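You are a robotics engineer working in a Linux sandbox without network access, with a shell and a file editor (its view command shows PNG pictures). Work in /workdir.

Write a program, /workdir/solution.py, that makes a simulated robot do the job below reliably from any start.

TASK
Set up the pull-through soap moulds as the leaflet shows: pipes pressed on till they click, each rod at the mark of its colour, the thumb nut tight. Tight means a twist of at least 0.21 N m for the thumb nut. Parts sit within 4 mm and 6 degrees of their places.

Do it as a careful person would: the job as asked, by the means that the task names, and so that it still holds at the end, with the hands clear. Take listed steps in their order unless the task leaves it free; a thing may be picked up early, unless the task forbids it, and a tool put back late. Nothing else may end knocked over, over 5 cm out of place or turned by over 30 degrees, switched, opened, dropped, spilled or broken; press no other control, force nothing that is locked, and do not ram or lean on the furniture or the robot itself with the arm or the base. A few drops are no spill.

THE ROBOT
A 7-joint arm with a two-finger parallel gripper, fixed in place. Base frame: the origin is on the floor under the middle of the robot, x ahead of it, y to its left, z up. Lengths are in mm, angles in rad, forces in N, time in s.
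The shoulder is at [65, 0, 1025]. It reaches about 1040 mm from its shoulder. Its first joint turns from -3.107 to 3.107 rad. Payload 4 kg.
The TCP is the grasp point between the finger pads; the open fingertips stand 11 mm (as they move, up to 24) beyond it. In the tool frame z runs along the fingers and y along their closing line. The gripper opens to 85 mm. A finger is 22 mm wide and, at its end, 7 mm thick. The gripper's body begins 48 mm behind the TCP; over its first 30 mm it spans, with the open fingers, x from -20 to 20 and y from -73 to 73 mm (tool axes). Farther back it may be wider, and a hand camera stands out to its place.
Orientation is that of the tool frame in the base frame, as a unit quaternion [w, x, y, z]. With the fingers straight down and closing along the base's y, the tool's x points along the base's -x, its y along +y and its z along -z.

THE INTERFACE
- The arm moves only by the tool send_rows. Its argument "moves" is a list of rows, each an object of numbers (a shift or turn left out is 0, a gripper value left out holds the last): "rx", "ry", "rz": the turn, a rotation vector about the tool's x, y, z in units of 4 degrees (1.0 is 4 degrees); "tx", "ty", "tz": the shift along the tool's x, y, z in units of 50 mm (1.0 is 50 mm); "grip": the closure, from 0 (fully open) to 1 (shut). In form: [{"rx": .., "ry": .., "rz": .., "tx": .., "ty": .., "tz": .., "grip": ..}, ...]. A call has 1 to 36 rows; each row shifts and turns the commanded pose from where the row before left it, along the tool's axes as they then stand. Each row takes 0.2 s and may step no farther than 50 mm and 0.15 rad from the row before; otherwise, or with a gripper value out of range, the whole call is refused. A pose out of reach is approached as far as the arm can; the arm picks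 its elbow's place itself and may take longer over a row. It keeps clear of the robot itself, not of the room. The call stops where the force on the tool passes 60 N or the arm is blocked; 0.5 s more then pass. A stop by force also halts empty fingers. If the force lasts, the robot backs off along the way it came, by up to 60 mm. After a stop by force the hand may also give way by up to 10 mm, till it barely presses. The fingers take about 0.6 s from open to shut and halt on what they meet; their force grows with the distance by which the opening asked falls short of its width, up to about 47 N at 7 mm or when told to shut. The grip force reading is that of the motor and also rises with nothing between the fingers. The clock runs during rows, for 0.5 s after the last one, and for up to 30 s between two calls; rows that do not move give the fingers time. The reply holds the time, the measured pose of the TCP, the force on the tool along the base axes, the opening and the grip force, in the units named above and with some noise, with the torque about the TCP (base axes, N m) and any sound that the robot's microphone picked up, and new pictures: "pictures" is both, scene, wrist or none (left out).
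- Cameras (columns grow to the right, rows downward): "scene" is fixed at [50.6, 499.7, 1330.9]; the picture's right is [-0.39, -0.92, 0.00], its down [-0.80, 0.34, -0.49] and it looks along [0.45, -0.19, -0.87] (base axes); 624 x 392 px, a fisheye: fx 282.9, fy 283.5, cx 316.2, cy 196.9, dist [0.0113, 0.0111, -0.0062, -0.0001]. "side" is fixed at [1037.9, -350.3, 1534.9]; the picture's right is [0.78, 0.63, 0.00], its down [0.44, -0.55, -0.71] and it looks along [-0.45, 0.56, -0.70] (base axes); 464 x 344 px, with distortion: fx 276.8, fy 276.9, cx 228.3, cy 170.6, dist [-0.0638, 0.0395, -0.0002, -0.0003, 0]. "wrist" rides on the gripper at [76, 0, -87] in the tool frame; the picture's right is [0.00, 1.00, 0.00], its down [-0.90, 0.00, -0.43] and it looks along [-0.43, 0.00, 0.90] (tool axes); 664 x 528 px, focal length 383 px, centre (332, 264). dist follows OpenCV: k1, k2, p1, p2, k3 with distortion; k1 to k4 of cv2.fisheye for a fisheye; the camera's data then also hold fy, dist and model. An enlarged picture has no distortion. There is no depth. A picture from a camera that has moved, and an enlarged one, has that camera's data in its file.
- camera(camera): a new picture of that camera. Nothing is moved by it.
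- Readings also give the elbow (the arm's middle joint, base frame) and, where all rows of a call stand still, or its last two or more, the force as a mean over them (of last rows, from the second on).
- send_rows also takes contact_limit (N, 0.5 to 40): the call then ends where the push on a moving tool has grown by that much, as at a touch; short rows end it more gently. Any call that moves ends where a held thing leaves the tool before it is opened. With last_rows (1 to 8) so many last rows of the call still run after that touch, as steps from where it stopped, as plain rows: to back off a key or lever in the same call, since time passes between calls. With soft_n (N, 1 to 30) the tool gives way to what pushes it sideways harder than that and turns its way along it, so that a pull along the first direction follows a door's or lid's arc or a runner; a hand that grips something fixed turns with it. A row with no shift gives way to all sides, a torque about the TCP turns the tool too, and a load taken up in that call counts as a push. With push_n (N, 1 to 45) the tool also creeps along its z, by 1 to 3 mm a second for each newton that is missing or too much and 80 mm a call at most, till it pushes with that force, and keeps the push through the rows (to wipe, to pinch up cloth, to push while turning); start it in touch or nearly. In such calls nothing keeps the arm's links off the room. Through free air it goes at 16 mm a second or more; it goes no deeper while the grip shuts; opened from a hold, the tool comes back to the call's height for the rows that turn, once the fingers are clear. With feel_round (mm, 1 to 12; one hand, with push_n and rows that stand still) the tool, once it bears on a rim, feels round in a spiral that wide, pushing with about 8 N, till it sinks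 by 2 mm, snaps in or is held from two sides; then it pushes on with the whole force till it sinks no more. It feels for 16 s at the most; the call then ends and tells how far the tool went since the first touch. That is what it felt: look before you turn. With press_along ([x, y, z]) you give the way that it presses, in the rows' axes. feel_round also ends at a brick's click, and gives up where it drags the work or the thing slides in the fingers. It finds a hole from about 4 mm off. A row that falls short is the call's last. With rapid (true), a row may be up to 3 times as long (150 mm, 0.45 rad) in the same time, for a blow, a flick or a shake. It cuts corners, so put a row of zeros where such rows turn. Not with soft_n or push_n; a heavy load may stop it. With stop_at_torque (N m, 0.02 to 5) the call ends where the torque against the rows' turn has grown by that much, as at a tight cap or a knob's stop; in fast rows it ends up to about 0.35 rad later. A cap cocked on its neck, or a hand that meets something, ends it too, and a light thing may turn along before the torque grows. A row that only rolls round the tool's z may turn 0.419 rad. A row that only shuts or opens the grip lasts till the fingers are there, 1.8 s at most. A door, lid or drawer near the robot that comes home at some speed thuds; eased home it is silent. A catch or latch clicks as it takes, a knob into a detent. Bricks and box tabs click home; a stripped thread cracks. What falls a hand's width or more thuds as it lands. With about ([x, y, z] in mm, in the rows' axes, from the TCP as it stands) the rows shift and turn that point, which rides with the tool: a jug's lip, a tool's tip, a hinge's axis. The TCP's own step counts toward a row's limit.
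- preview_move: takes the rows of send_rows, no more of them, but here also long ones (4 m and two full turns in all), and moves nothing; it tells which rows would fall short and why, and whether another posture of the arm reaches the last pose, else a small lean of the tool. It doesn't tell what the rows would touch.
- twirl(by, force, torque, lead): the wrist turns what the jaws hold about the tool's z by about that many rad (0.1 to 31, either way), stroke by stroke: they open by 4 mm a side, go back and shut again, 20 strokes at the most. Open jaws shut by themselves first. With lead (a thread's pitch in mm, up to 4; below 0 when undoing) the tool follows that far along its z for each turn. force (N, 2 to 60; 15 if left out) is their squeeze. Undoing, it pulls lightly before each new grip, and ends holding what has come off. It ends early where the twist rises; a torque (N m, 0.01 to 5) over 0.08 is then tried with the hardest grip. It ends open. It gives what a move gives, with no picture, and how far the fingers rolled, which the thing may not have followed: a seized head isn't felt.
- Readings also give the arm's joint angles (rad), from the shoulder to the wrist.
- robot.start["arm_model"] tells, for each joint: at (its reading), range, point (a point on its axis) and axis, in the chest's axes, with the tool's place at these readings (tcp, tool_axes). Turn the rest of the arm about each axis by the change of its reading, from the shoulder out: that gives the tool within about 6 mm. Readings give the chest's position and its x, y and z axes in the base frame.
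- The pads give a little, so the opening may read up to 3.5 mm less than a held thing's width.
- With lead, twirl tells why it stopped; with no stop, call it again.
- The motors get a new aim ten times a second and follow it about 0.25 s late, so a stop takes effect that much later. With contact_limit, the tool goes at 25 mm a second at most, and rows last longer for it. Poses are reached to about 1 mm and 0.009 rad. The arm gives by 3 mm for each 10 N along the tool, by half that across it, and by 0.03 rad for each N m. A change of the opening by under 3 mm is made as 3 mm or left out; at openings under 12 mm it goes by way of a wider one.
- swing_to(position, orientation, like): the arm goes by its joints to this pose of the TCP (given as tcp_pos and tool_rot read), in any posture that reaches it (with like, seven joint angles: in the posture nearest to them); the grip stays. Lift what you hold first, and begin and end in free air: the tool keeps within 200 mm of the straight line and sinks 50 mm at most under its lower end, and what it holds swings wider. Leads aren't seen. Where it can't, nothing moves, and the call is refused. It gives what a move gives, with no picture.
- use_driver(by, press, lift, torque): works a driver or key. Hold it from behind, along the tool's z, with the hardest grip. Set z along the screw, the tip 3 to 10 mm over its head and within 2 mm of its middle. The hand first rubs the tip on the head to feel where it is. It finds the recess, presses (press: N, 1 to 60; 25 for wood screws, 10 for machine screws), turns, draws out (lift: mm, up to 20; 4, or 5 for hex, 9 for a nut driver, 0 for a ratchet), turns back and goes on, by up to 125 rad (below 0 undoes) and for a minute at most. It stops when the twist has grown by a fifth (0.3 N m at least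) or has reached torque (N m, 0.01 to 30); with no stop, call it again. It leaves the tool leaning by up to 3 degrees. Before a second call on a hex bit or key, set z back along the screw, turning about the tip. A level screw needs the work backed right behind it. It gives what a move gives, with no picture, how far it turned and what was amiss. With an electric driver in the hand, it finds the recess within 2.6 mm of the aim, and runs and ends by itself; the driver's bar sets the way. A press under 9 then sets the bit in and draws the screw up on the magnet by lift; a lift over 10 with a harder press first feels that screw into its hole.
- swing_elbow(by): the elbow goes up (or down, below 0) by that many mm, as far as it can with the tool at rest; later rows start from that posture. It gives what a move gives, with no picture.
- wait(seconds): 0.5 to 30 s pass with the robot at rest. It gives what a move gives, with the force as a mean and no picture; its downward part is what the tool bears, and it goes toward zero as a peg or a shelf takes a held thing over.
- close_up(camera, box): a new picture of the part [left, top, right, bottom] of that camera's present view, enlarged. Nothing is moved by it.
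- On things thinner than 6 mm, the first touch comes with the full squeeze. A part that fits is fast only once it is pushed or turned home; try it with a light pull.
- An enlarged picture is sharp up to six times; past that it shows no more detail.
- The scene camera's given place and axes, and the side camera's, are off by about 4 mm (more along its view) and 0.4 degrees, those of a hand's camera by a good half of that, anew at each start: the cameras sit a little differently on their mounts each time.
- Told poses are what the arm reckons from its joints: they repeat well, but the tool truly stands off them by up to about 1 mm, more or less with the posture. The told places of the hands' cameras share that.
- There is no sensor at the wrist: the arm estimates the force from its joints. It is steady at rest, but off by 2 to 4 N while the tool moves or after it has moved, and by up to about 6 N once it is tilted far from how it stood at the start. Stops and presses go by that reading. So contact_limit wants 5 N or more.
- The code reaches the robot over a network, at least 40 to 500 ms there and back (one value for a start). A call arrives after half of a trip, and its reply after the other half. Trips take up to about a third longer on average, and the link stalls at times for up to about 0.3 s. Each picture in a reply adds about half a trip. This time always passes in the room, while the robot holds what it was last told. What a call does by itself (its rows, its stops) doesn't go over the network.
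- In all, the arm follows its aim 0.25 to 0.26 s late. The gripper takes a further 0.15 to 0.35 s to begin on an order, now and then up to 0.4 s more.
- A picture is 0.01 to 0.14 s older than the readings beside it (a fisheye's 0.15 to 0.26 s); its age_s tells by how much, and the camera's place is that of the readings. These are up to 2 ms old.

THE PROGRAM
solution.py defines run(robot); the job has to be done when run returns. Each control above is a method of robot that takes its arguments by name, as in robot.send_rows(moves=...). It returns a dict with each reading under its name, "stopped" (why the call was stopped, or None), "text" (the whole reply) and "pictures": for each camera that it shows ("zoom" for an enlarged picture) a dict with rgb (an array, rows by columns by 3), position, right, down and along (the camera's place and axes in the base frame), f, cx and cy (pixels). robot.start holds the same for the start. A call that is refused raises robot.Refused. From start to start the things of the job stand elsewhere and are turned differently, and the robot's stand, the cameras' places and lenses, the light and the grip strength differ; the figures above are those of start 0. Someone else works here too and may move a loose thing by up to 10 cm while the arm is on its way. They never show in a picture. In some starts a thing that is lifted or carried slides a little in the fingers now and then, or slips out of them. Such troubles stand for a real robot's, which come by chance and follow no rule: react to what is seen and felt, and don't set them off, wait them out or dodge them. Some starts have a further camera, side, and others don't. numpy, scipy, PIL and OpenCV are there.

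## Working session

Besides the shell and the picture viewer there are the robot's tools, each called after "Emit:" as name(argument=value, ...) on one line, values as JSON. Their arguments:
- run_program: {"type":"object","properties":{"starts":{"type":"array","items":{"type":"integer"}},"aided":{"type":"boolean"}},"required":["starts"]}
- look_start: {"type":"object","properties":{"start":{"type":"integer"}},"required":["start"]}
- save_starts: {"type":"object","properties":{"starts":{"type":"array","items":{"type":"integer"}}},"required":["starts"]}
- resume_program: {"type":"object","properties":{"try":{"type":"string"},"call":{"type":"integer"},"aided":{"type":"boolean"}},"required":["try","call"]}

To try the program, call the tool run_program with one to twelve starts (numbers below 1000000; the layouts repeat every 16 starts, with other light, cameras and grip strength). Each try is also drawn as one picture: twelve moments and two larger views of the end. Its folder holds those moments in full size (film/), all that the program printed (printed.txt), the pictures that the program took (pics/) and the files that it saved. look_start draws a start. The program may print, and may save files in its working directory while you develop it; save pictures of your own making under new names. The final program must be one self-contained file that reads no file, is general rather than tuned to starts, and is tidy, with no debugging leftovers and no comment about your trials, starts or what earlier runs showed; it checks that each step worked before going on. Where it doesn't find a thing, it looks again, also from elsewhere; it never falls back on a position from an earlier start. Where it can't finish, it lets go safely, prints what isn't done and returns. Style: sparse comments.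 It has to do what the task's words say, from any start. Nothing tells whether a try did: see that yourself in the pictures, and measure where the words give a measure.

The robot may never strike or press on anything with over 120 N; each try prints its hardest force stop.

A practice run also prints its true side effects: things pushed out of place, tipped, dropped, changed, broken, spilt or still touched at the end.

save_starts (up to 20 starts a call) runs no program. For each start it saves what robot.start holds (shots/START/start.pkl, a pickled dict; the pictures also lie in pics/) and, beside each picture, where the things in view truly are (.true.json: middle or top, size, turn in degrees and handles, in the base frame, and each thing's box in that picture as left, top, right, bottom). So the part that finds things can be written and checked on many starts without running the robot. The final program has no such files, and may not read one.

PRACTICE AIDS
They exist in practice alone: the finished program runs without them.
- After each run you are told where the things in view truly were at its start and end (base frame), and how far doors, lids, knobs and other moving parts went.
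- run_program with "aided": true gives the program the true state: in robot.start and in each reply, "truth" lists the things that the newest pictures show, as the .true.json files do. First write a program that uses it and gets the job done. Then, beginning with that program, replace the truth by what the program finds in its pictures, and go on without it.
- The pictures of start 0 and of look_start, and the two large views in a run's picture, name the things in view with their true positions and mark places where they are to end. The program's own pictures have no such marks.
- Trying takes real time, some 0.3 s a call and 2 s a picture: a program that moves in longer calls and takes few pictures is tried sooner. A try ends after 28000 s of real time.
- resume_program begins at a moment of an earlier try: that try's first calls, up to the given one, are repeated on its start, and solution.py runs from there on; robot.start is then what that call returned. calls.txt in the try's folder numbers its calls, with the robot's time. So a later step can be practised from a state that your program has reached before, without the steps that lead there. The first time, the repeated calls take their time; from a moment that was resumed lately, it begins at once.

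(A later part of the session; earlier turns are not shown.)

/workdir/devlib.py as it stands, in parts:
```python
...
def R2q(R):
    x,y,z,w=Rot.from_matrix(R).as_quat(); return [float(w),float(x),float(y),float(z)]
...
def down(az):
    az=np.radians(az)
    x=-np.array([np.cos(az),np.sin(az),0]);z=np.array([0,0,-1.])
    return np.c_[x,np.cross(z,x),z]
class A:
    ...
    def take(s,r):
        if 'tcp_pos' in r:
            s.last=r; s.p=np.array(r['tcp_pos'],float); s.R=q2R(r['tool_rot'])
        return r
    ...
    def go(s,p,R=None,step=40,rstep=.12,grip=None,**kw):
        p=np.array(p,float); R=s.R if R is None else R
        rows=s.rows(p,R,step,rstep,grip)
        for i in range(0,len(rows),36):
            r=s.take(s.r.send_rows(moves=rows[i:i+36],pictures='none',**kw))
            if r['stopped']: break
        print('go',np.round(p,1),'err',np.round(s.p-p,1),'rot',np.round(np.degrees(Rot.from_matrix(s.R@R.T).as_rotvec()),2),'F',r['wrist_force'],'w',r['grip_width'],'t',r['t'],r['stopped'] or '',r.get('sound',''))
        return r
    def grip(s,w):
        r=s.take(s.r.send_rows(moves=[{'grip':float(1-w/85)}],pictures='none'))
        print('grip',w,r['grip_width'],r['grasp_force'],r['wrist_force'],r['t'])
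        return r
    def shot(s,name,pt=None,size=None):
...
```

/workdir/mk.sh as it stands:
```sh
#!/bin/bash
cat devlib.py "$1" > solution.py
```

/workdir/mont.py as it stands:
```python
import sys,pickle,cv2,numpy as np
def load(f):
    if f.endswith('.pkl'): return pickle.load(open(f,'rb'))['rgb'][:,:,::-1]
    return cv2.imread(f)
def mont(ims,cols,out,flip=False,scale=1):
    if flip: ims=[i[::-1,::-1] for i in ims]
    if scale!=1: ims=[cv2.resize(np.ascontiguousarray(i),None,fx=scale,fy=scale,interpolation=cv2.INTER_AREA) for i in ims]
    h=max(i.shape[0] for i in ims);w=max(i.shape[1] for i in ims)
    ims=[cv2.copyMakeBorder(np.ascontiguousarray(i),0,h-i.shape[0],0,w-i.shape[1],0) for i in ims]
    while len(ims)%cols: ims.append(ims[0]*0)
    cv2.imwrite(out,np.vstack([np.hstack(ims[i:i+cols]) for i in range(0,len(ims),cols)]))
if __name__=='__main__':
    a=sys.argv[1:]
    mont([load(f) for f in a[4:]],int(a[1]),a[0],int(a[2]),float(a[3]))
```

View /workdir/runs/005_start15/film.png

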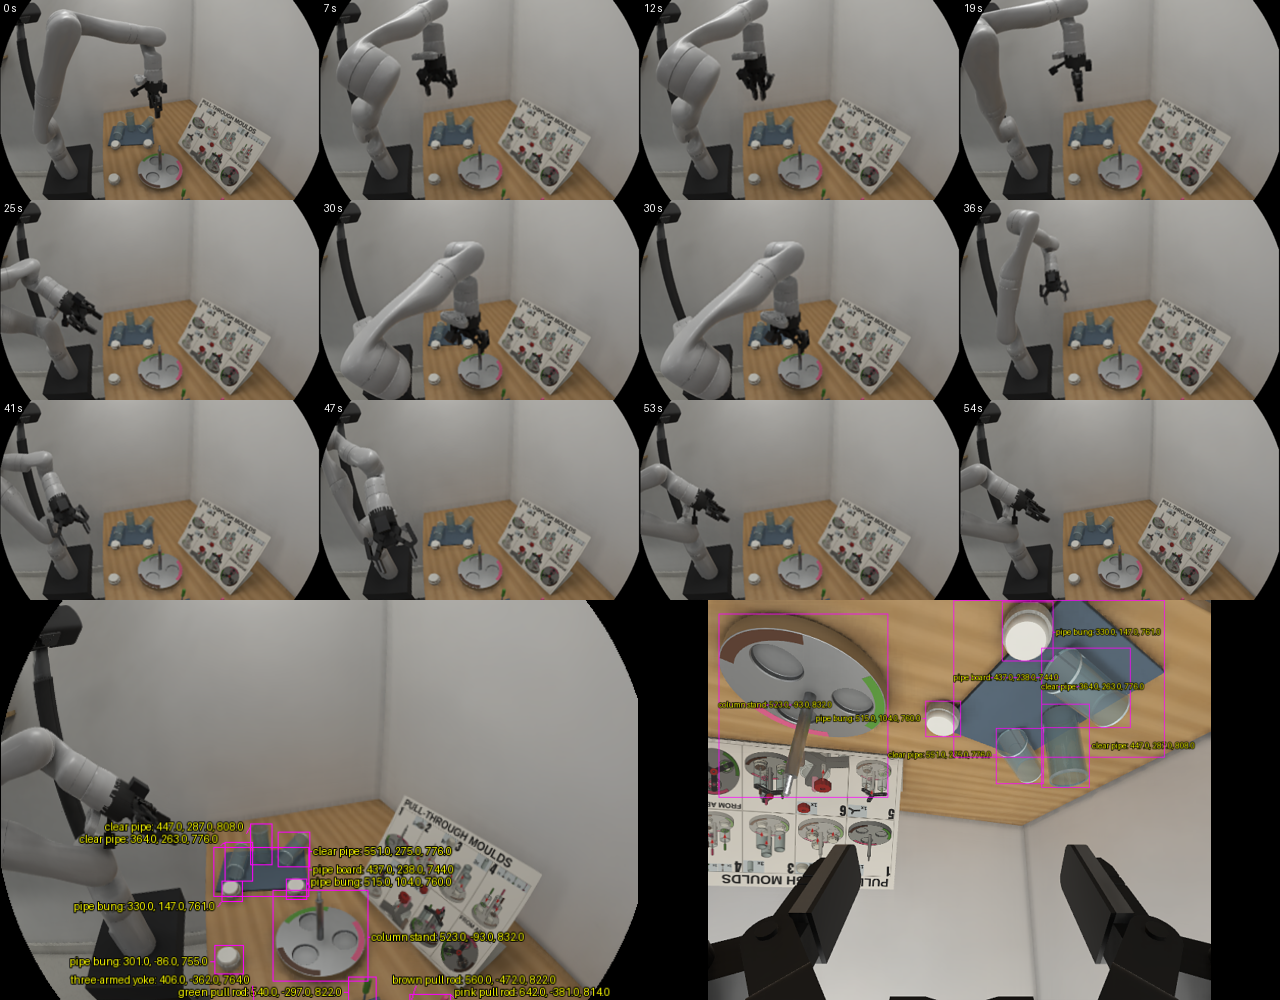

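```bash
cd /workdir; cat > geo.py <<'E'
import numpy as np,cv2,pickle
from scipy.optimize import least_squares
from scipy.ndimage import map_coordinates
from scipy.spatial.transform import Rotation as Rot
np.set_printoptions(precision=2,suppress=True,linewidth=160)
class V:
    def __init__(s,f):
        p=pickle.load(open(f,'rb'));s.rgb=p['rgb'];s.p=np.array(p['position']);s.R=Rot.from_matrix(np.c_[p['right'],p['down'],p['along']]).as_matrix()
        s.f=p['f'];s.c=np.array([p['cx'],p['cy']])-.5;s.im=cv2.GaussianBlur(s.rgb.astype(np.float32),(0,0),.8);s.pic=p
    def proj(s,P):
        q=(P-s.p)@s.R;return q[...,:2]/q[...,2:]*s.f+s.c
    def ray(s,u,v): return s.R@np.array([(u-s.c[0])/s.f,(v-s.c[1])/s.f,1])
    def onz(s,u,v,z,flip=True):
        if flip: u=s.rgb.shape[1]-1-u;v=s.rgb.shape[0]-1-v
        r=s.ray(u,v);return s.p+r*(z-s.p[2])/r[2]
def circ(c,r,z,a0=-180,a1=180,n=60,ref=0):
    a=np.radians(np.linspace(a0,a1,n))+ref
    return np.c_[c[0]+r*np.cos(a),c[1]+r*np.sin(a),np.full(n,z)]
def side(c,r,z0,z1,cam,n=12):
    d=cam[:2]-c[:2];a=np.arctan2(d[1],d[0]);b=np.arccos(r/np.linalg.norm(d))
    return [np.c_[np.full(n,c[0]+r*np.cos(a+k*b)),np.full(n,c[1]+r*np.sin(a+k*b)),np.linspace(z0,z1,n)] for k in(-1,1)]
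def fit(views,model,x,fixed=(),ws=(8,5,3,2,2,1.5)):
    keys=[k for k in x if k not in fixed];x=dict(x)
    for w in ws:
        obs=[]
        for i,v in enumerate(views):
            cur=[v.proj(c) for c in model(x,v,i)]
            uv=np.vstack(cur);t=np.vstack([np.gradient(c,axis=0) for c in cur]);n=t[:,::-1]*[1,-1];n/=np.linalg.norm(n,axis=1)[:,None]
            s=np.arange(-w-1,w+1.01,.25);q=uv[:,None]+s[None,:,None]*n[:,None]
            pr=np.stack([map_coordinates(v.im[...,c],[q[...,1],q[...,0]],order=3,mode='nearest',prefilter=False) for c in range(3)],-1)
            g=np.linalg.norm(pr[:,8:]-pr[:,:-8],axis=-1);k=g.argmax(1);d=s[4:-4][k];ok=(k>0)&(k<g.shape[1]-1)&(g.max(1)>4)&(uv>2).all(1)&(uv<[660,524]).all(1)
            obs.append((uv+d[:,None]*n,n,ok))
        def res(z):
            y=dict(x,**dict(zip(keys,z)))
            return np.concatenate([(((v.proj(np.vstack(model(y,v,i)))-o)*n).sum(1))[ok] for i,(v,(o,n,ok)) in enumerate(zip(views,obs))]+[(z-np.array([x[k] for k in keys]))*.05])
        r=least_squares(res,[x[k] for k in keys],loss='cauchy',f_scale=max(.4,w/4));x.update(zip(keys,r.x))
    print({k:round(float(v),2) for k,v in x.items()},'mad',np.median(abs(r.fun)).round(2))
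    return x
def draw(views,model,x):
    out=[]
    for i,v in enumerate(views):
        im=v.rgb[:,:,::-1].copy()
        for c in model(x,v,i):
            for u in v.proj(c)[::2]: cv2.circle(im,tuple(int(a*16) for a in u),14,(255,0,0),-1,cv2.LINE_AA,4)
        out.append(im)
    return out
E
cat > g1.py <<'E'
from geo import *
from mont import mont
A='runs/004_start0/';B='runs/005_start15/'
def ref(c,v): d=v.p[:2]-c[:2];return np.arctan2(d[1],d[0])
def P(x,i): return np.array([x[f'x{i}'],x[f'y{i}'],x[f'z{i}']])
def init(x,ps):
    for i,p in enumerate(ps): x.update({f'x{i}':p[0],f'y{i}':p[1],f'z{i}':p[2]})
    return x
ims=[]
def bung(x,v,i):
    c=P(x,i);a=ref(c,v);z=c[2]
    return [circ(c,x['rt'],z+30),circ(c,28,z+x['hf'],-100,100,ref=a),circ(c,28,z+x['h0'],-70,70,ref=a),circ(c,x['rp'],z+x['hf'],-50,50,ref=a)]+side(c,28,z+3,z+14,v.p)+side(c,x['rp'],z+18,z+24,v.p)
vs=[V(A+'bung1.pkl'),V(B+'bung.pkl')]
p0=vs[0].onz(308,747-528,770);p1=vs[1].onz(228/.7,(489-370)/.7,770)
x=fit(vs,bung,init(dict(rt=22,hf=16,rp=25,h0=0),[[*p0[:2],740],[*p1[:2],740]]),ws=(12,8,5,3,2,2));ims+=draw(vs,bung,x)[:1]
def stand(x,v,i):
    c=P(x,i);a=ref(c,v);z=c[2];H=x['H'];o=[circ(c,106,z,-60,60,ref=a)]+side(c,106,z+2,z+H-3,v.p)
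    for k in range(3):
        b=np.radians(x[f'a{i}']+120*k);s=c+x['rs']*np.array([np.cos(b),np.sin(b),0]);h=x['half']
        o+=[circ(c,x['ri'],z+H,-h+2,h-2,ref=b),circ(c,x['ro'],z+H,-h+2,h-2,ref=b),circ(s,x['rc'],z+H,-50,50,ref=a),circ(s,x['rw'],z+x['hw'],120,240,ref=a),circ(s,x['rw'],z+x['hb'],120,240,ref=a)]
        for e in(-1,1):
            bb=b+e*np.radians(h);o.append(c+np.linspace(93,102,8)[:,None]*[np.cos(bb),np.sin(bb),0]+[0,0,H])
    o+=side(c,x['rcol'],z+H+5,z+140,v.p,30)+[circ(c,x['rcol'],z+x['hcol'],n=30),circ(c,x['rcol'],z+H,-80,80,ref=a,n=20)]+side(c,4,z+160,z+180,v.p)
    return o
vs=[V(A+'stand1.pkl'),V(B+'stand.pkl'),V(B+'stand2.pkl')]
x=init(dict(H=22,rs=58,half=30,ri=91,ro=105,rc=30.5,rw=28.5,hw=20,hb=14,rcol=8,hcol=155,a0=45,a1=-24,a2=-24),[[515,408,740],[523,-93,740],[523,-93,740]])
for i,v in enumerate(vs): print(v.onz(*[(989-664,835-528),(230/.7,193/.7),((1161-930)/.7,185/.7)][i],762))
print(vs[0].onz(985-664,714-528,762),vs[1].onz(268/.7,105/.7,762))
ims+=draw(vs,stand,x)
mont(ims,2,'v/a.png',1,1)
E
python3 g1.py
```

```text
{'rt': 22.14, 'hf': 18.03, 'rp': 27.98, 'h0': 1.42, 'x0': 311.38, 'y0': 341.8, 'z0': 736.88, 'x1': 301.47, 'y1': -85.14, 'z1': 738.86} mad 0.24
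[509.41 407.13 762.  ]
[525.18 -92.75 762.  ]
[521.39 -94.04 762.  ]
[580.32 474.94 762.  ] [ 608.19 -132.36  762.  ]
```

View /workdir/v/a.png

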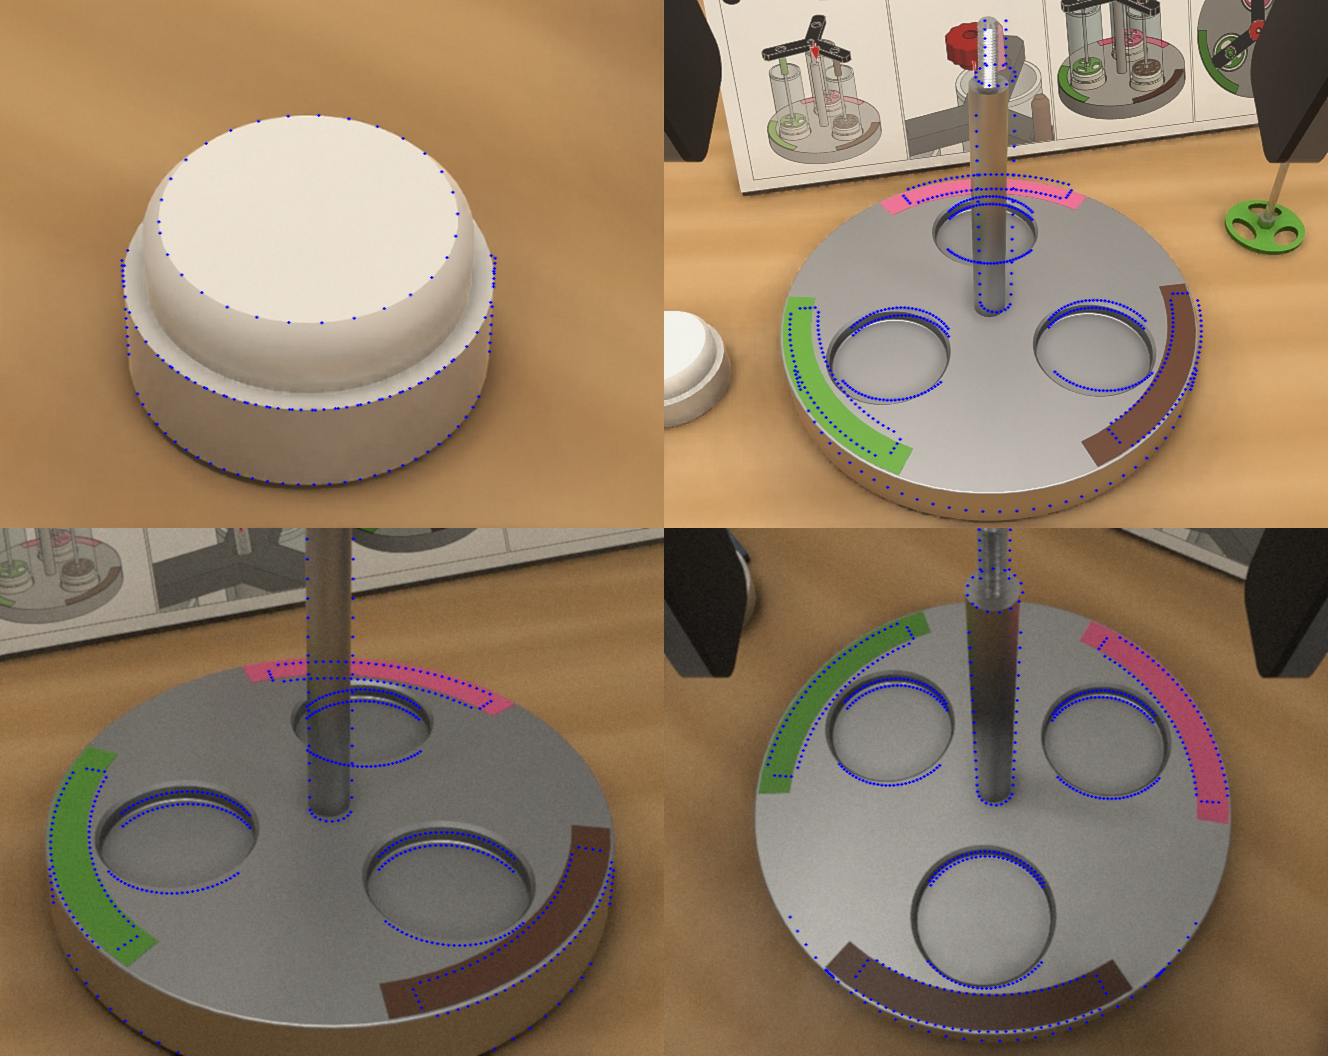

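```bash
cd /workdir; cat > g1.py <<'E'
from geo import *
from mont import mont
A='runs/004_start0/';B='runs/005_start15/'
def ref(c,v): d=v.p[:2]-c[:2];return np.arctan2(d[1],d[0])
def P(x,i): return np.array([x[f'x{i}'],x[f'y{i}'],x[f'z{i}']])
def init(x,ps):
    for i,p in enumerate(ps): x.update({f'x{i}':p[0],f'y{i}':p[1],f'z{i}':p[2]})
    return x
ims=[]
def bung(x,v,i):
    c=P(x,i);a=ref(c,v);z=c[2]
    return [circ(c,x['rt'],z+30),circ(c,28,z+x['hf'],-100,100,ref=a),circ(c,28,z+x['h0'],-70,70,ref=a)]+side(c,28,z+3,z+14,v.p)+side(c,x['rp'],z+21,z+25,v.p)+[circ(c,x['rp'],z+x['hp'],100,120,ref=a,n=8),circ(c,x['rp'],z+x['hp'],-120,-100,ref=a,n=8)]
vs=[V(A+'bung1.pkl'),V(B+'bung.pkl')]
x=fit(vs,bung,init(dict(rt=22,hf=18,rp=24.5,h0=1,hp=26),[[311.4,341.8,737],[301.5,-85.1,738.9]]),ws=(5,3,2,2));ims+=draw(vs,bung,x)[:1]
def stand(x,v,i):
    c=P(x,i);a=ref(c,v);z=c[2];H=x['H'];o=[circ(c,106,z,-60,60,ref=a)]+side(c,106,z+2,z+H-3,v.p)
    for k in range(3):
        b=np.radians(x[f'a{i}']+120*k);s=c+x['rs']*np.array([np.cos(b),np.sin(b),0]);h=x['half']
        o+=[circ(c,x['ri'],z+H,-h+2,h-2,ref=b),circ(c,x['ro'],z+H,-h+2,h-2,ref=b),circ(s,x['rc'],z+H,-50,50,ref=a),circ(s,x['rw'],z+x['hw'],120,240,ref=a),circ(s,x['rw'],z+x['hb'],120,240,ref=a)]
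        for e in(-1,1):
            bb=b+e*np.radians(h);o.append(c+np.linspace(93,102,8)[:,None]*[np.cos(bb),np.sin(bb),0]+[0,0,H])
    o+=side(c,x['rcol'],z+H+5,z+140,v.p,30)+[circ(c,x['rcol'],z+x['hcol'],n=30),circ(c,x['rcol'],z+H,-80,80,ref=a,n=20)]+side(c,4,z+160,z+180,v.p)
    return o
vs=[V(A+'stand1.pkl'),V(B+'stand.pkl'),V(B+'stand2.pkl')]
x=init(dict(H=22,rs=59,half=35,ri=91,ro=105,rc=31,rw=29,hw=20,hb=14,rcol=8,hcol=153,a0=45,a1=-24,a2=-24),[[511,406,737],[523,-93,739],[523,-93,739]])
x=fit(vs,stand,x,fixed=['H','rs','half','ri','ro','rc','rw','hw','hb','rcol','hcol'],ws=(8,6,4,3))
x=fit(vs,stand,x,ws=(4,3,3,2,2,2))
ims+=draw(vs,stand,x)[:1]
def stud(x,v,i):
    c=P(x,i);a=ref(c,v);z=c[2]
    return side(c,8,z+125,z+150,v.p,30)+[circ(c,8,z+x['hcol'],-140,140,ref=a)]+side(c,x['r'],z+162,z+180,v.p)+[circ(c,x['rt'],z+183,n=30)]
vs=[V(A+'stud1.pkl'),V(B+'stud.pkl')]
x=fit(vs,stud,init(dict(hcol=154,r=4,rt=3),[[511,406,737],[523,-93,739]]),fixed=['z0','z1'],ws=(14,10,6,4,3,2));ims+=draw(vs,stud,x)[:1]
def rod(x,v,i):
    c=P(x,i);a=ref(c,v);z=c[2]
    return [circ(c,24,z+x['t']),circ(c,24,z,-70,70,ref=a),circ(c,x['rh'],z+x['h0'],-80,80,ref=a,n=20),circ(c,x['rt'],z+149,100,260,ref=a,n=10)]+side(c,x['rh'],z+110,z+140,v.p)+side(c,x['rs'],z+30,z+95,v.p)
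vs=[V(A+'green1.pkl'),V(A+'pink1.pkl'),V(B+'rod.pkl')]
x=fit(vs,rod,init(dict(t=4,rh=6,h0=104,rt=3,rs=2.5),[[690,339,737],[734,152,745],[540,-297,747]]),ws=(14,10,6,4,3,2));ims+=draw(vs,rod,x)[1:2]
def pipe(x,v,i):
    c=P(x,i);a=ref(c,v);z=c[2]
    return [circ(c,28,z+120,90,270,ref=a),circ(c,x['ri'],z+120,-80,80,ref=a),circ(c,28,z+x['h'],-70,70,ref=a),circ(c,28,z,-70,70,ref=a)]+side(c,28,z+10,z+110,v.p,30)
vs=[V(A+'pipe1.pkl')]
x=fit(vs,pipe,init(dict(ri=25,h=116),[[190,576,745]]),ws=(10,6,4,3,2));ims+=draw(vs,pipe,x)
def yoke(x,v,i):
    c=P(x,i);o=[circ(c,x['rc'],c[2])];a=ref(c,v)
    for k in range(3):
        b=np.radians(x[f'a{i}']+120*k);e=np.array([np.cos(b),np.sin(b),0]);n=np.array([-e[1],e[0],0]);L=lambda p,q,m=12:c+np.linspace(p,q,m)@np.array([e,n])
        o+=[circ(c+e*x['rs'],x['rh'],c[2]),circ(c+e*x['rs'],x['rw'],c[2]-x['dw'],130,230,ref=a,n=20),L([x['L'],-4],[x['L'],4])]
        for s in(-1,1):
            if (n*s)@(v.p-c)<0: o+=[L([12,s*x['w']],[80,s*x['w']],30)]
    return o
vs=[V(A+'yoke0.pkl'),V(A+'yoke1.pkl')]
c0=vs[0].onz(349,319,767);c1=vs[1].onz(1016-664,298,767);e=vs[0].onz(515,315,767)-c0;a=np.degrees(np.arctan2(e[1],e[0]))
x=fit(vs,yoke,init(dict(rc=6,rs=59,rh=9,rw=6.5,dw=2.5,L=93,w=12,a0=a,a1=a),[c0,c1]),fixed=['z0','z1'],ws=(6,4,3,2,2));ims+=draw(vs,yoke,x)[1:]
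mont(ims,3,'v/a.png',1,.8)
v=V(B+'nut.pkl')
for nm,(u,w) in dict(hole=(1149,500),l=(1029,520),r=(1270,510)).items(): print(nm,v.onz((u-930)/.7,(w-370)/.7,759))
c=v.onz((1149-930)/.7,(500-370)/.7,759)
a=ref(c,v)
for r,z in [(16.5,20),(16.5,7),(16.5,6),(9,0),(10,0),(11,0)]:
    q=v.proj(c+[r*np.cos(a),r*np.sin(a),z-20]);print(r,z,(527-q[1])*.7+370)
E
python3 g1.py
```

```text
{'rt': 22.14, 'hf': 18.05, 'rp': 24.71, 'h0': 1.43, 'hp': 26.91, 'x0': 311.37, 'y0': 341.78, 'z0': 736.89, 'x1': 301.47, 'y1': -85.05, 'z1': 738.91} mad 0.24
{'H': 22.0, 'rs': 59.0, 'half': 35.0, 'ri': 91.0, 'ro': 105.0, 'rc': 31.0, 'rw': 29.0, 'hw': 20.0, 'hb': 14.0, 'rcol': 8.0, 'hcol': 153.0, 'a0': 44.51, 'a1': -24.16, 'a2': -24.19, 'x0': 511.49, 'y0': 408.95, 'z0': 738.62, 'x1': 524.28, 'y1': -92.54, 'z1': 741.41, 'x2': 522.69, 'y2': -92.38, 'z2': 741.95} mad 0.46
{'H': 24.1, 'rs': 58.23, 'half': 36.01, 'ri': 90.85, 'ro': 104.83, 'rc': 30.39, 'rw': 28.53, 'hw': 22.55, 'hb': 16.61, 'rcol': 7.94, 'hcol': 155.25, 'a0': 44.62, 'a1': -24.1, 'a2': -24.17, 'x0': 510.99, 'y0': 408.55, 'z0': 737.07, 'x1': 523.4, 'y1': -92.36, 'z1': 739.85, 'x2': 522.48, 'y2': -92.53, 'z2': 740.53} mad 0.25
{'hcol': 155.87, 'r': 3.95, 'rt': 3.01, 'x0': 510.07, 'y0': 407.9, 'z0': 737.0, 'x1': 523.27, 'y1': -92.34, 'z1': 739.0} mad 0.3
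{'t': 0.04, 'rh': 5.84, 'h0': 101.29, 'rt': 1.25, 'rs': 2.37, 'x0': 689.57, 'y0': 342.24, 'z0': 737.68, 'x1': 733.85, 'y1': 156.0, 'z1': 745.78, 'x2': 542.3, 'y2': -298.16, 'z2': 748.33} mad 0.2
{'ri': 24.47, 'h': 116.36, 'x0': 188.22, 'y0': 576.23, 'z0': 745.85} mad 0.25
{'rc': 6.13, 'rs': 58.47, 'rh': 9.07, 'rw': 7.11, 'dw': 2.47, 'L': 91.52, 'w': 11.73, 'a0': -79.82, 'a1': -79.84, 'x0': 599.78, 'y0': 63.94, 'z0': 767.0, 'x1': 599.74, 'y1': 64.03, 'z1': 767.0} mad 0.24
hole [ 360.15 -515.79  759.  ]
l [ 373.56 -505.62  759.  ]
r [ 343.92 -518.84  759.  ]
16.5 20 566.2794039279972
16.5 7 650.6523331877182
16.5 6 657.0701863348685
9 0 663.302138781384
10 0 667.5229714257055
11 0 671.7602514402995
```

View /workdir/v/a.png

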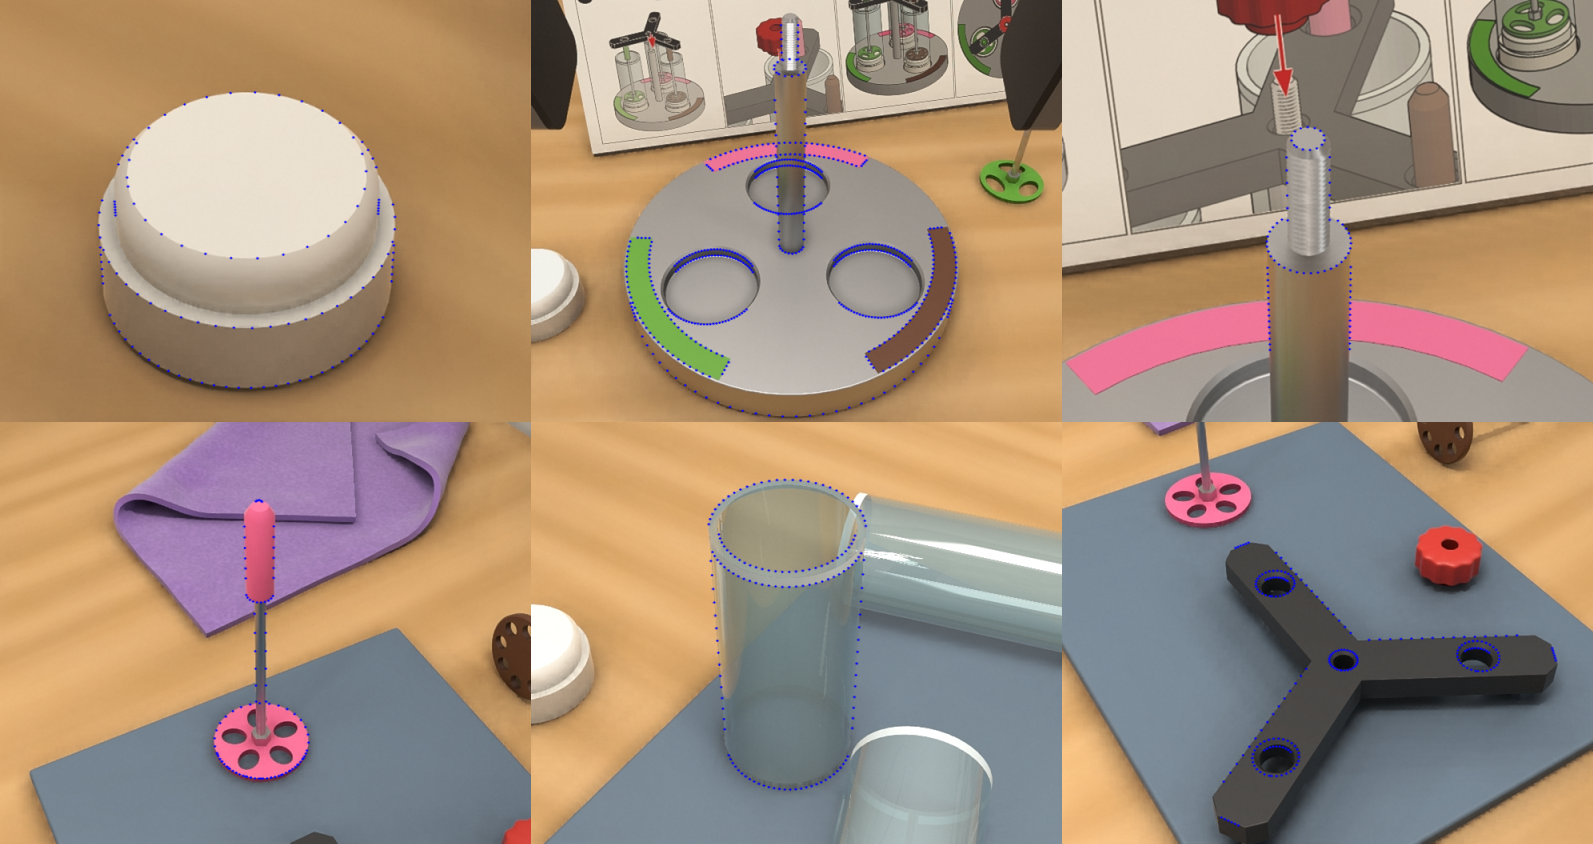

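```bash
cd /workdir; cat > g2.py <<'E'
from geo import *
from mont import mont
B='runs/005_start15/'
def rect(f,ax,off=0):
    v=V(B+f);p,R=v.pic['tcp'],v.pic['R']
    a,z=np.meshgrid(np.arange(-110,110,.4),np.arange(-260,40,.4))
    L=np.zeros(a.shape+(3,));L[...,ax]=a;L[...,2]=z;L[...,1-ax]=off
    uv=v.proj(L@R.T+p).astype(np.float32)
    im=cv2.remap(v.rgb[:,:,::-1],uv[...,0],uv[...,1],cv2.INTER_CUBIC)
    im=(255*(im/200.).clip(0,1)**.55).astype(np.uint8)
    for k in range(-100,110,20):
        u=int((k+110)/.4);im[::3,u]=(0,0,255);cv2.putText(im,str(k),(u+1,10),0,.35,(255,0,0))
    for k in range(-260,40,20):
        u=int((k+260)/.4);im[u,::3]=(0,0,255);cv2.putText(im,str(k),(0,u-2),0,.35,(255,0,0))
    return im
ims=[rect('g0.pkl',0),rect('g1.pkl',1),rect('g_12.pkl',1)]
mont(ims,3,'v/a.png')
E
python3 g2.py
```

```text
(no output)
```

View /workdir/v/a.png

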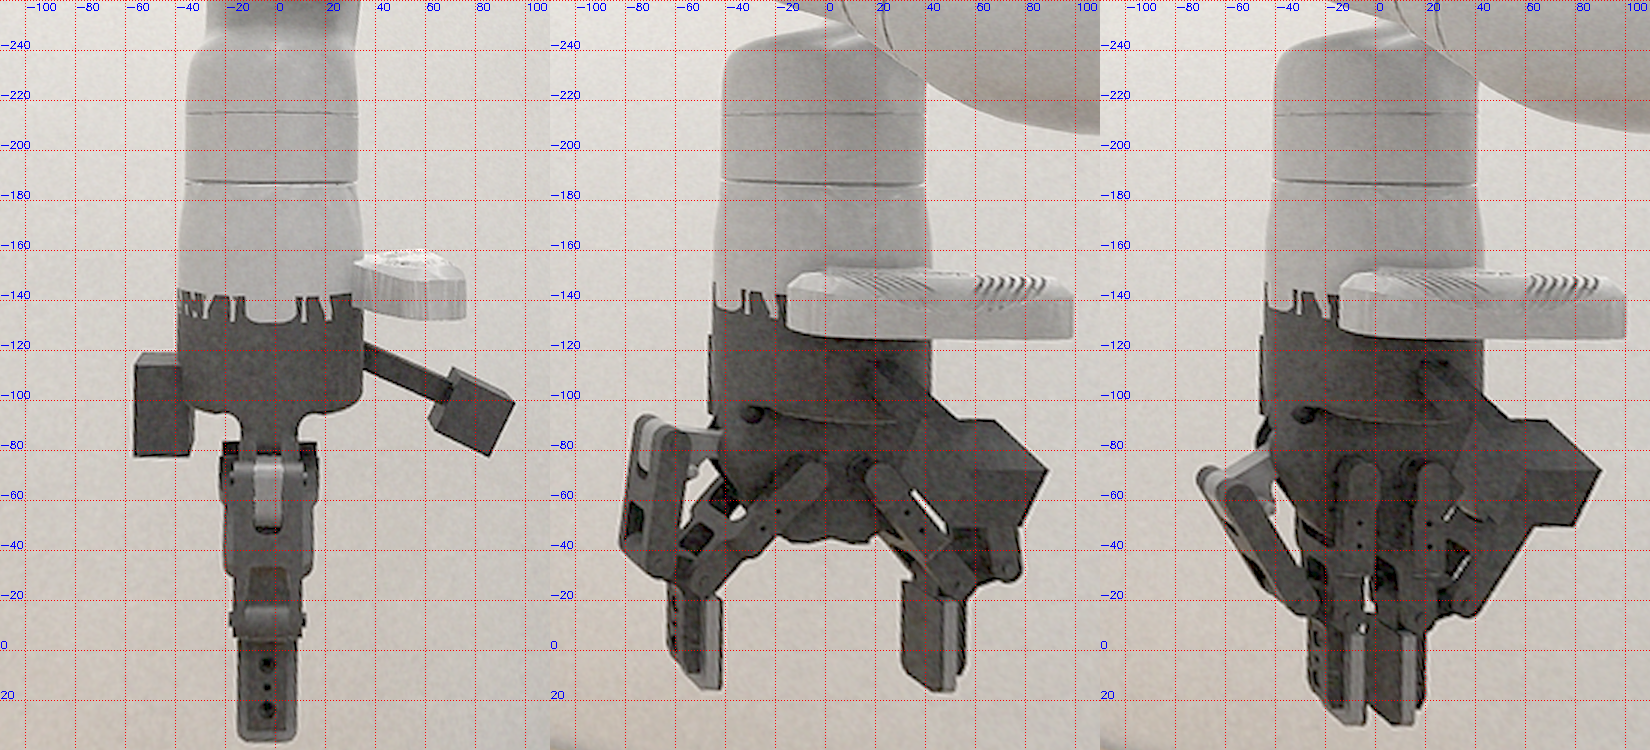

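```bash
cd /workdir; cat >> devlib.py <<'E'
class Kin:
    def __init__(s,start):
        m=start['arm_model'];C=np.array(start['chest axes']).T;o=np.array(start['chest position'])
        s.q0=np.array(m['at']);s.lim=np.array(m['range']);s.pt=np.array(m['point'])@C.T+o
        s.ax=np.array(m['axis'])@C.T;s.ax/=np.linalg.norm(s.ax,axis=1)[:,None]
        s.p0=C@m['tcp']+o;s.R0=Rot.from_matrix(C@np.array(m['tool_axes']).T).as_matrix()
        s.sh=np.array([s.pt[0,0],s.pt[0,1],s.pt[1,2]])
    def fk(s,q):
        Rs=Rot.from_rotvec(s.ax*(q-s.q0)[:,None]).as_matrix();R=np.eye(3);t=np.zeros(3);P=[];Ax=[]
        for Ri,p,a in zip(Rs,s.pt,s.ax):
            P.append(R@p+t);Ax.append(R@a);t=t+R@(p-Ri@p);R=R@Ri
        return R@s.p0+t,R@s.R0,np.array(P),np.array(Ax)
    def ik(s,p,R):
        W=p-309.5*R[:,2]-s.sh;d=np.linalg.norm(W)
        if d>730: return None
        q4=np.arccos((d*d-420.8**2-314.3**2)/(2*420.8*314.3))
        q2=np.arctan2(np.hypot(*W[:2]),W[2])-np.arctan2(314.3*np.sin(q4),420.8+314.3*np.cos(q4));q1=np.arctan2(W[1],W[0])
        F=Rot.from_euler('ZY',[q1,q2+q4]).as_matrix()
        a,b,c=Rot.from_matrix(F.T@R).as_euler('ZYZ')
        q=np.array([q1,q2,0,q4,-a,b,-c])
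        print('seed',q.round(2),(s.fk(q)[0]-p).round(1),np.degrees(Rot.from_matrix(R.T@s.fk(q)[1]).as_rotvec()).round(1))
        return q
E
python3 - <<'E'
from devlib import *
for st in (0,1,8,15):
    d=pickle.load(open(f'/workdir/shots/{st}/start.pkl','rb'));k=Kin(d)
    print(d['joint angles'],k.fk(np.array(d['joint angles']))[0]-d['tcp_pos'],k.sh)
    k.ik(np.array([400,200,900.]),down(100)@Rot.from_rotvec([.2,.3,0]).as_matrix())
    print(k.fk(np.zeros(7))[0].round(1),k.fk(np.zeros(7))[1].round(2).tolist(),k.fk(np.zeros(7))[2].round(1).tolist())
E
```

```text
[1.545, 0.138, -0.002, 1.56, 0.0, 1.442, 1.595] [0.08365286 0.62653559 0.35014855] [6.0000e+01 8.8000e-02 1.0248e+03]
seed [0.81 0.4  0.   1.96 0.48 0.86 0.6 ] [-0.9  0.8 -0.3] [  -0.   -0. -180.]
[6.0000e+01 1.5000e+00 2.0694e+03] [[-1.0, -0.0, 0.0], [0.0, -1.0, 0.0], [0.0, 0.0, 1.0]] [[60.0, 0.1, 896.4], [60.0, -5.3, 1024.8], [60.0, -11.7, 1235.2], [60.0, -5.3, 1445.5], [59.9, 1.1, 1653.9], [60.0, 1.2, 1759.9], [60.0, 1.4, 1927.3]]
[-0.469, 0.382, -1.084, 1.428, 0.335, 1.529, 2.545] [0.02359448 0.26459081 0.22270838] [6.010e+01 1.000e-01 1.025e+03]
seed [0.81 0.4  0.   1.96 0.48 0.86 0.6 ] [-1.1  0.9 -0.2] [  0.   0. 180.]
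[6.0200e+01 1.5000e+00 2.0696e+03] [[-1.0, 0.0, 0.0], [-0.0, -1.0, -0.0], [0.0, -0.0, 1.0]] [[60.1, 0.1, 896.6], [60.1, -5.3, 1025.0], [60.1, -11.6, 1235.3], [60.1, -5.2, 1445.8], [60.2, 1.2, 1654.2], [60.1, 1.3, 1760.1], [60.2, 1.5, 1927.6]]
[-0.71, 0.288, 0.063, 1.641, -0.019, 1.213, -2.363] [ 0.01872276 -0.23206605 -0.10704035] [  60.     0.  1024.9]
seed [0.81 0.4  0.   1.96 0.48 0.86 0.6 ] [-1.   0.8 -0.2] [  0.   0. 180.]
[6.0200e+01 1.3000e+00 2.0695e+03] [[-1.0, 0.0, 0.0], [-0.0, -1.0, -0.0], [0.0, -0.0, 1.0]] [[60.0, 0.0, 896.5], [60.0, -5.4, 1024.9], [60.1, -11.7, 1235.3], [60.0, -5.4, 1445.7], [60.1, 1.0, 1654.0], [60.1, 1.2, 1760.0], [60.1, 1.3, 1927.4]]
[-0.454, 0.604, -0.925, 1.37, 0.478, 1.398, 2.677] [-0.03954375 -0.0963573   0.2614703 ] [ 5.9800e+01 -1.0000e-01  1.0249e+03]
seed [0.81 0.4  0.   1.96 0.48 0.86 0.6 ] [-1.1  0.9 -0.2] [  0.   0. 180.]
[5.9700e+01 1.3000e+00 2.0696e+03] [[-1.0, -0.0, 0.0], [0.0, -1.0, -0.0], [0.0, -0.0, 1.0]] [[59.8, -0.1, 896.5], [59.7, -5.5, 1024.9], [59.8, -11.8, 1235.3], [59.7, -5.4, 1445.7], [59.8, 0.9, 1654.1], [59.7, 1.1, 1760.1], [59.7, 1.3, 1927.6]]
```

```bash
cd /workdir; ls; python3 - <<'E'
s=open('devlib.py').read()
s=s[:s.index('class Kin')]
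s+='''class Kin:
    sh=np.array([60,0,1025.]);a,b,c=420.8,314.3,309.5
    lim=np.array([[-3.05,3.05],[-2.19,2.19],[-3.05,3.05],[.04,2.53],[-3.05,3.05],[-2.04,2.04],[-3.05,3.05]])
    def fk(s,q):
        U=Rot.from_euler('ZY',q[:2]);F=U*Rot.from_euler('ZY',[-q[2],q[3]]);R=(F*Rot.from_euler('ZYZ',[-q[4],q[5],np.pi-q[6]])).as_matrix()
        e=s.sh+U.apply([0,0,s.a]);w=e+F.apply([0,0,s.b]);return w+R[:,2]*s.c,R,e,w
    def ik(s,p,R,sw=0):
        W=p-s.c*R[:,2]-s.sh;d=np.linalg.norm(W)
        if d>730: return None
        q4=np.arccos((d*d-s.a**2-s.b**2)/(2*s.a*s.b))
        q2=np.arctan2(np.hypot(*W[:2]),W[2])-np.arctan2(s.b*np.sin(q4),s.a+s.b*np.cos(q4));q1=np.arctan2(W[1],W[0])
        U=Rot.from_rotvec(W/d*sw)*Rot.from_euler('ZY',[q1,q2])
        if sw: 
            q1,q2,q3=U.as_euler('ZYZ')
        else: q3=0
        a,b,c=((U*Rot.from_euler('Y',q4)).inv()*Rot.from_matrix(R*[-1,-1,1])).as_euler('ZYZ')
        return np.array([q1,q2,-q3,q4,-a,b,-c])
K=Kin()
def swing(a,p,R,sw=0):
    q=K.ik(np.array(p,float),R,sw);t=a.last['t']
    r=a.take(a.r.swing_to(position=[float(x) for x in p],orientation=R2q(R),like=[float(x) for x in q]))
    print('swing',np.round(p,1),'err',np.round(a.p-p,1),np.round(np.degrees(Rot.from_matrix(a.R@R.T).as_rotvec()),2),'dq',np.round(r['joint angles']-q,2),'dt',round(r['t']-t,1),r['stopped'] or '')
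    return r
def lean(az,t,roll=180):
    # tool heading az, fingers pointing outward by t
    return Rot.from_rotvec(np.array([np.sin(np.radians(az)),-np.cos(np.radians(az)),0])*np.radians(t)).as_matrix()@down(az+roll)
'''
open('devlib.py','w').write(s)
E
cat > e3.py <<'E'
def run(robot):
    a=A(robot)
    st=[t for t in robot.start['truth'] if t['name']=='column stand']
    r=a.go([a.p[0],a.p[1],1130])
    az0=np.degrees(np.arctan2(st[0]['centre'][1],st[0]['centre'][0]-60))
    for k,d in enumerate([60,30,0,-30,-60]):
        az=np.radians(az0+d)
        swing(a,[60+500*np.cos(az),500*np.sin(az),1130],lean(az0+d,22))
        a.shot(f'sv{k}')
    swing(a,[330,-20,900],down(180))
    for w in (85,56,33,12):
        a.grip(w)
        a.go([330,-20,775],down(180))
        r=a.go([330,-20,740],down(180),contact_limit=6,step=5)
        print(r['text'])
        r=a.take(robot.wait(seconds=1));print(r['tcp_pos'],r['wrist_force'])
        r=a.take(robot.send_rows(moves=[{'tz':.1}],pictures='none'));print(r['tcp_pos'],r['wrist_force'])
        for i in range(2):
            r=a.take(robot.send_rows(moves=[{},{}],pictures='none'));print(r['tcp_pos'],r['wrist_force'])
        r=a.take(robot.send_rows(moves=[{'tz':-.1}],pictures='none'));print(r['tcp_pos'],r['wrist_force'])
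        a.go([330,-20,780],down(180))
    print(list(a.last))
    print(robot.preview_move(moves=[{'tz':-2},{'tx':9}]))
E
./mk.sh e3.py
```

```text
devlib.py
e1.py
e2.py
g1.py
g2.py
geo.py
mk.sh
mont.py
pics
runs
shots
solution.py
start0
truth_util.py
v
```

Emit:
run_program(starts=[2], aided=true)

```text
start 2: the program ran to its end; ended at 64 s after 49 calls; force stops 0; side effects: none; picture: runs/006_start2/film.png
truly, at the start (base frame, mm): column stand middle [546.0, 70.0, 832.0], turned -90.0 degrees; pipe bung middle [542.0, 228.0, 755.0], turned 28.0 degrees; pipe bung middle [432.0, 547.0, 755.0], turned -146.0 degrees; pipe bung middle [337.0, 175.0, 755.0], turned 57.0 degrees; pink pull rod middle [700.0, -212.0, 755.0], turned -47.0 degrees; green pull rod middle [539.0, -82.0, 814.0], turned -83.0 degrees; brown pull rod middle [539.0, -319.0, 822.0], turned -92.0 degrees; three-armed yoke middle [401.0, -225.0, 764.0], turned -92.0 degrees; clear pipe middle [319.0, 409.0, 776.0], turned -40.0 degrees; clear pipe middle [446.0, 425.0, 808.0], turned -90.0 degrees; clear pipe middle [572.0, 331.0, 776.0], turned 132.0 degrees; thumb nut middle [490.0, -415.0, 750.0], turned 175.0 degrees; pipe board middle [446.0, 375.0, 744.0], turned -90.0 degrees
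truly, at the end (base frame, mm): column stand middle [546.0, 70.0, 832.0], turned -90.0 degrees; pipe bung middle [542.0, 228.0, 755.0], turned 28.0 degrees; pipe bung middle [432.0, 547.0, 755.0], turned -146.0 degrees; pipe bung middle [337.0, 175.0, 755.0], turned 57.0 degrees; pink pull rod middle [700.0, -212.0, 755.0], turned -47.0 degrees; green pull rod middle [539.0, -82.0, 814.0], turned -83.0 degrees; brown pull rod middle [539.0, -319.0, 822.0], turned -92.0 degrees; three-armed yoke middle [401.0, -225.0, 764.0], turned -92.0 degrees; clear pipe middle [319.0, 409.0, 776.0], turned -40.0 degrees; clear pipe middle [446.0, 425.0, 808.0], turned -90.0 degrees; clear pipe middle [572.0, 331.0, 776.0], turned 132.0 degrees; thumb nut middle [490.0, -415.0, 750.0], turned 175.0 degrees; pull rod board middle [441.0, -241.0, 749.0], turned -92.0 degrees; pipe board middle [446.0, 375.0, 744.0], turned -90.0 degrees
, 764.5] [-1.1, 1.3, 13.5]
[329.8, -20.1, 764.5] [0.8, 1.6, -0.5]
go [330. -20. 780.] err [0.  0.3 0.2] rot [-0.23  0.34  0.34] F [0.0, 2.2, -1.9] w 12.5 t 63.9  
['stopped', 'text', 't', 'tcp_pos', 'tool_rot', 'wrist_force', 'wrist_torque', 'grip_width', 'grasp_force', 'joint angles', 'elbow', "joints allow a turn about the tool's z of", 'chest position', 'chest axes', 'truth', 'pictures']
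{'stopped': None, 'text': 'every row is in reach', 'every row is in reach': '', 'truth': [{'name': 'column stand', 'centre': [546.0, 70.0, 832.0], 'size': [212.0, 212.0, 183.0], 'yaw': -90.0, 'tilt': 0, 'foot_top_z': [740.0, 923.0]}, {'name': 'pipe bung', 'centre': [542.0, 228.0, 755.0], 'size': [56.0, 56.0, 30.0], 'yaw': 28.0, 'tilt': 0, 'foot_top_z': [740.0, 770.0]}, {'name': 'pipe bung', 'centre': [432.0, 547.0, 755.0], 'size': [56.0, 56.0, 30.0], 'yaw': -146.0, 'tilt': 0, 'foot_top_z': [740.0, 770.0]}, {'name': 'pipe bung', 'centre': [337.0, 175.0, 755.0], 'size': [56.0, 56.0, 30.0], 'yaw': 57.0, 'tilt': 0, 'foot_top_z': [740.0, 770.0]}, {'name': 'pink pull rod', 'centre': [700.0, -212.0, 755.0], 'size': [48.0, 48.0, 149.0], 'yaw': -47.0, 'tilt': 97, 'foot_top_z': [718.0, 791.0]}, {'name': 'green pull rod', 'centre': [539.0, -82.0, 814.0], 'size': [48.0, 48.0, 149.0], 'yaw': -83.0, 'tilt': 0, 'foot_top_z': [740.0, 889.0]}, {'name': 'brown pull rod', 'centre': [539.0, -319.0, 822.0], 'size': [48.0, 48.0, 149.0], 'yaw': -92.0, 'tilt': 0, 'foot_top_z': [748.0, 897.0]}, {'name': 'three-armed yoke', 'centre': [401.0, -225.0, 764.0], 'size': [165.0, 145.0, 12.0], 'yaw': -92.0, 'tilt': 0, 'foot_top_z': [758.0, 770.0]}, {'name': 'clear pipe', 'centre': [319.0, 409.0, 776.0], 'size': [56.0, 56.0, 120.0], 'yaw': -40.0, 'tilt': 90, 'foot_top_z': [748.0, 804.0]}, {'name': 'clear pipe', 'centre': [446.0, 425.0, 808.0], 'size': [56.0, 56.0, 120.0], 'yaw': -90.0, 'tilt': 0, 'foot_top_z': [748.0, 868.0]}, {'name': 'clear pipe', 'centre': [572.0, 331.0, 776.0], 'size': [56.0, 56.0, 120.0], 'yaw': 132.0, 'tilt': 90, 'foot_top_z': [748.0, 804.0]}, {'name': 'thumb nut', 'centre': [490.0, -415.0, 750.0], 'size': [33.0, 33.0, 20.0], 'yaw': 175.0, 'tilt': 0, 'foot_top_z': [740.0, 760.0]},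 {'name': 'pull rod board', 'centre': [441.0, -241.0, 749.0], 'size': [220.0, 280.0, 18.0], 'yaw': -92.0, 'tilt': 0, 'foot_top_z': [740.0, 758.0]}, {'name': 'pipe board', 'centre': [446.0, 375.0, 744.0], 'size': [200.0, 280.0, 8.0], 'yaw': -90.0, 'tilt': 0, 'foot_top_z': [740.0, 748.0]}], 'pictures': {}}
```

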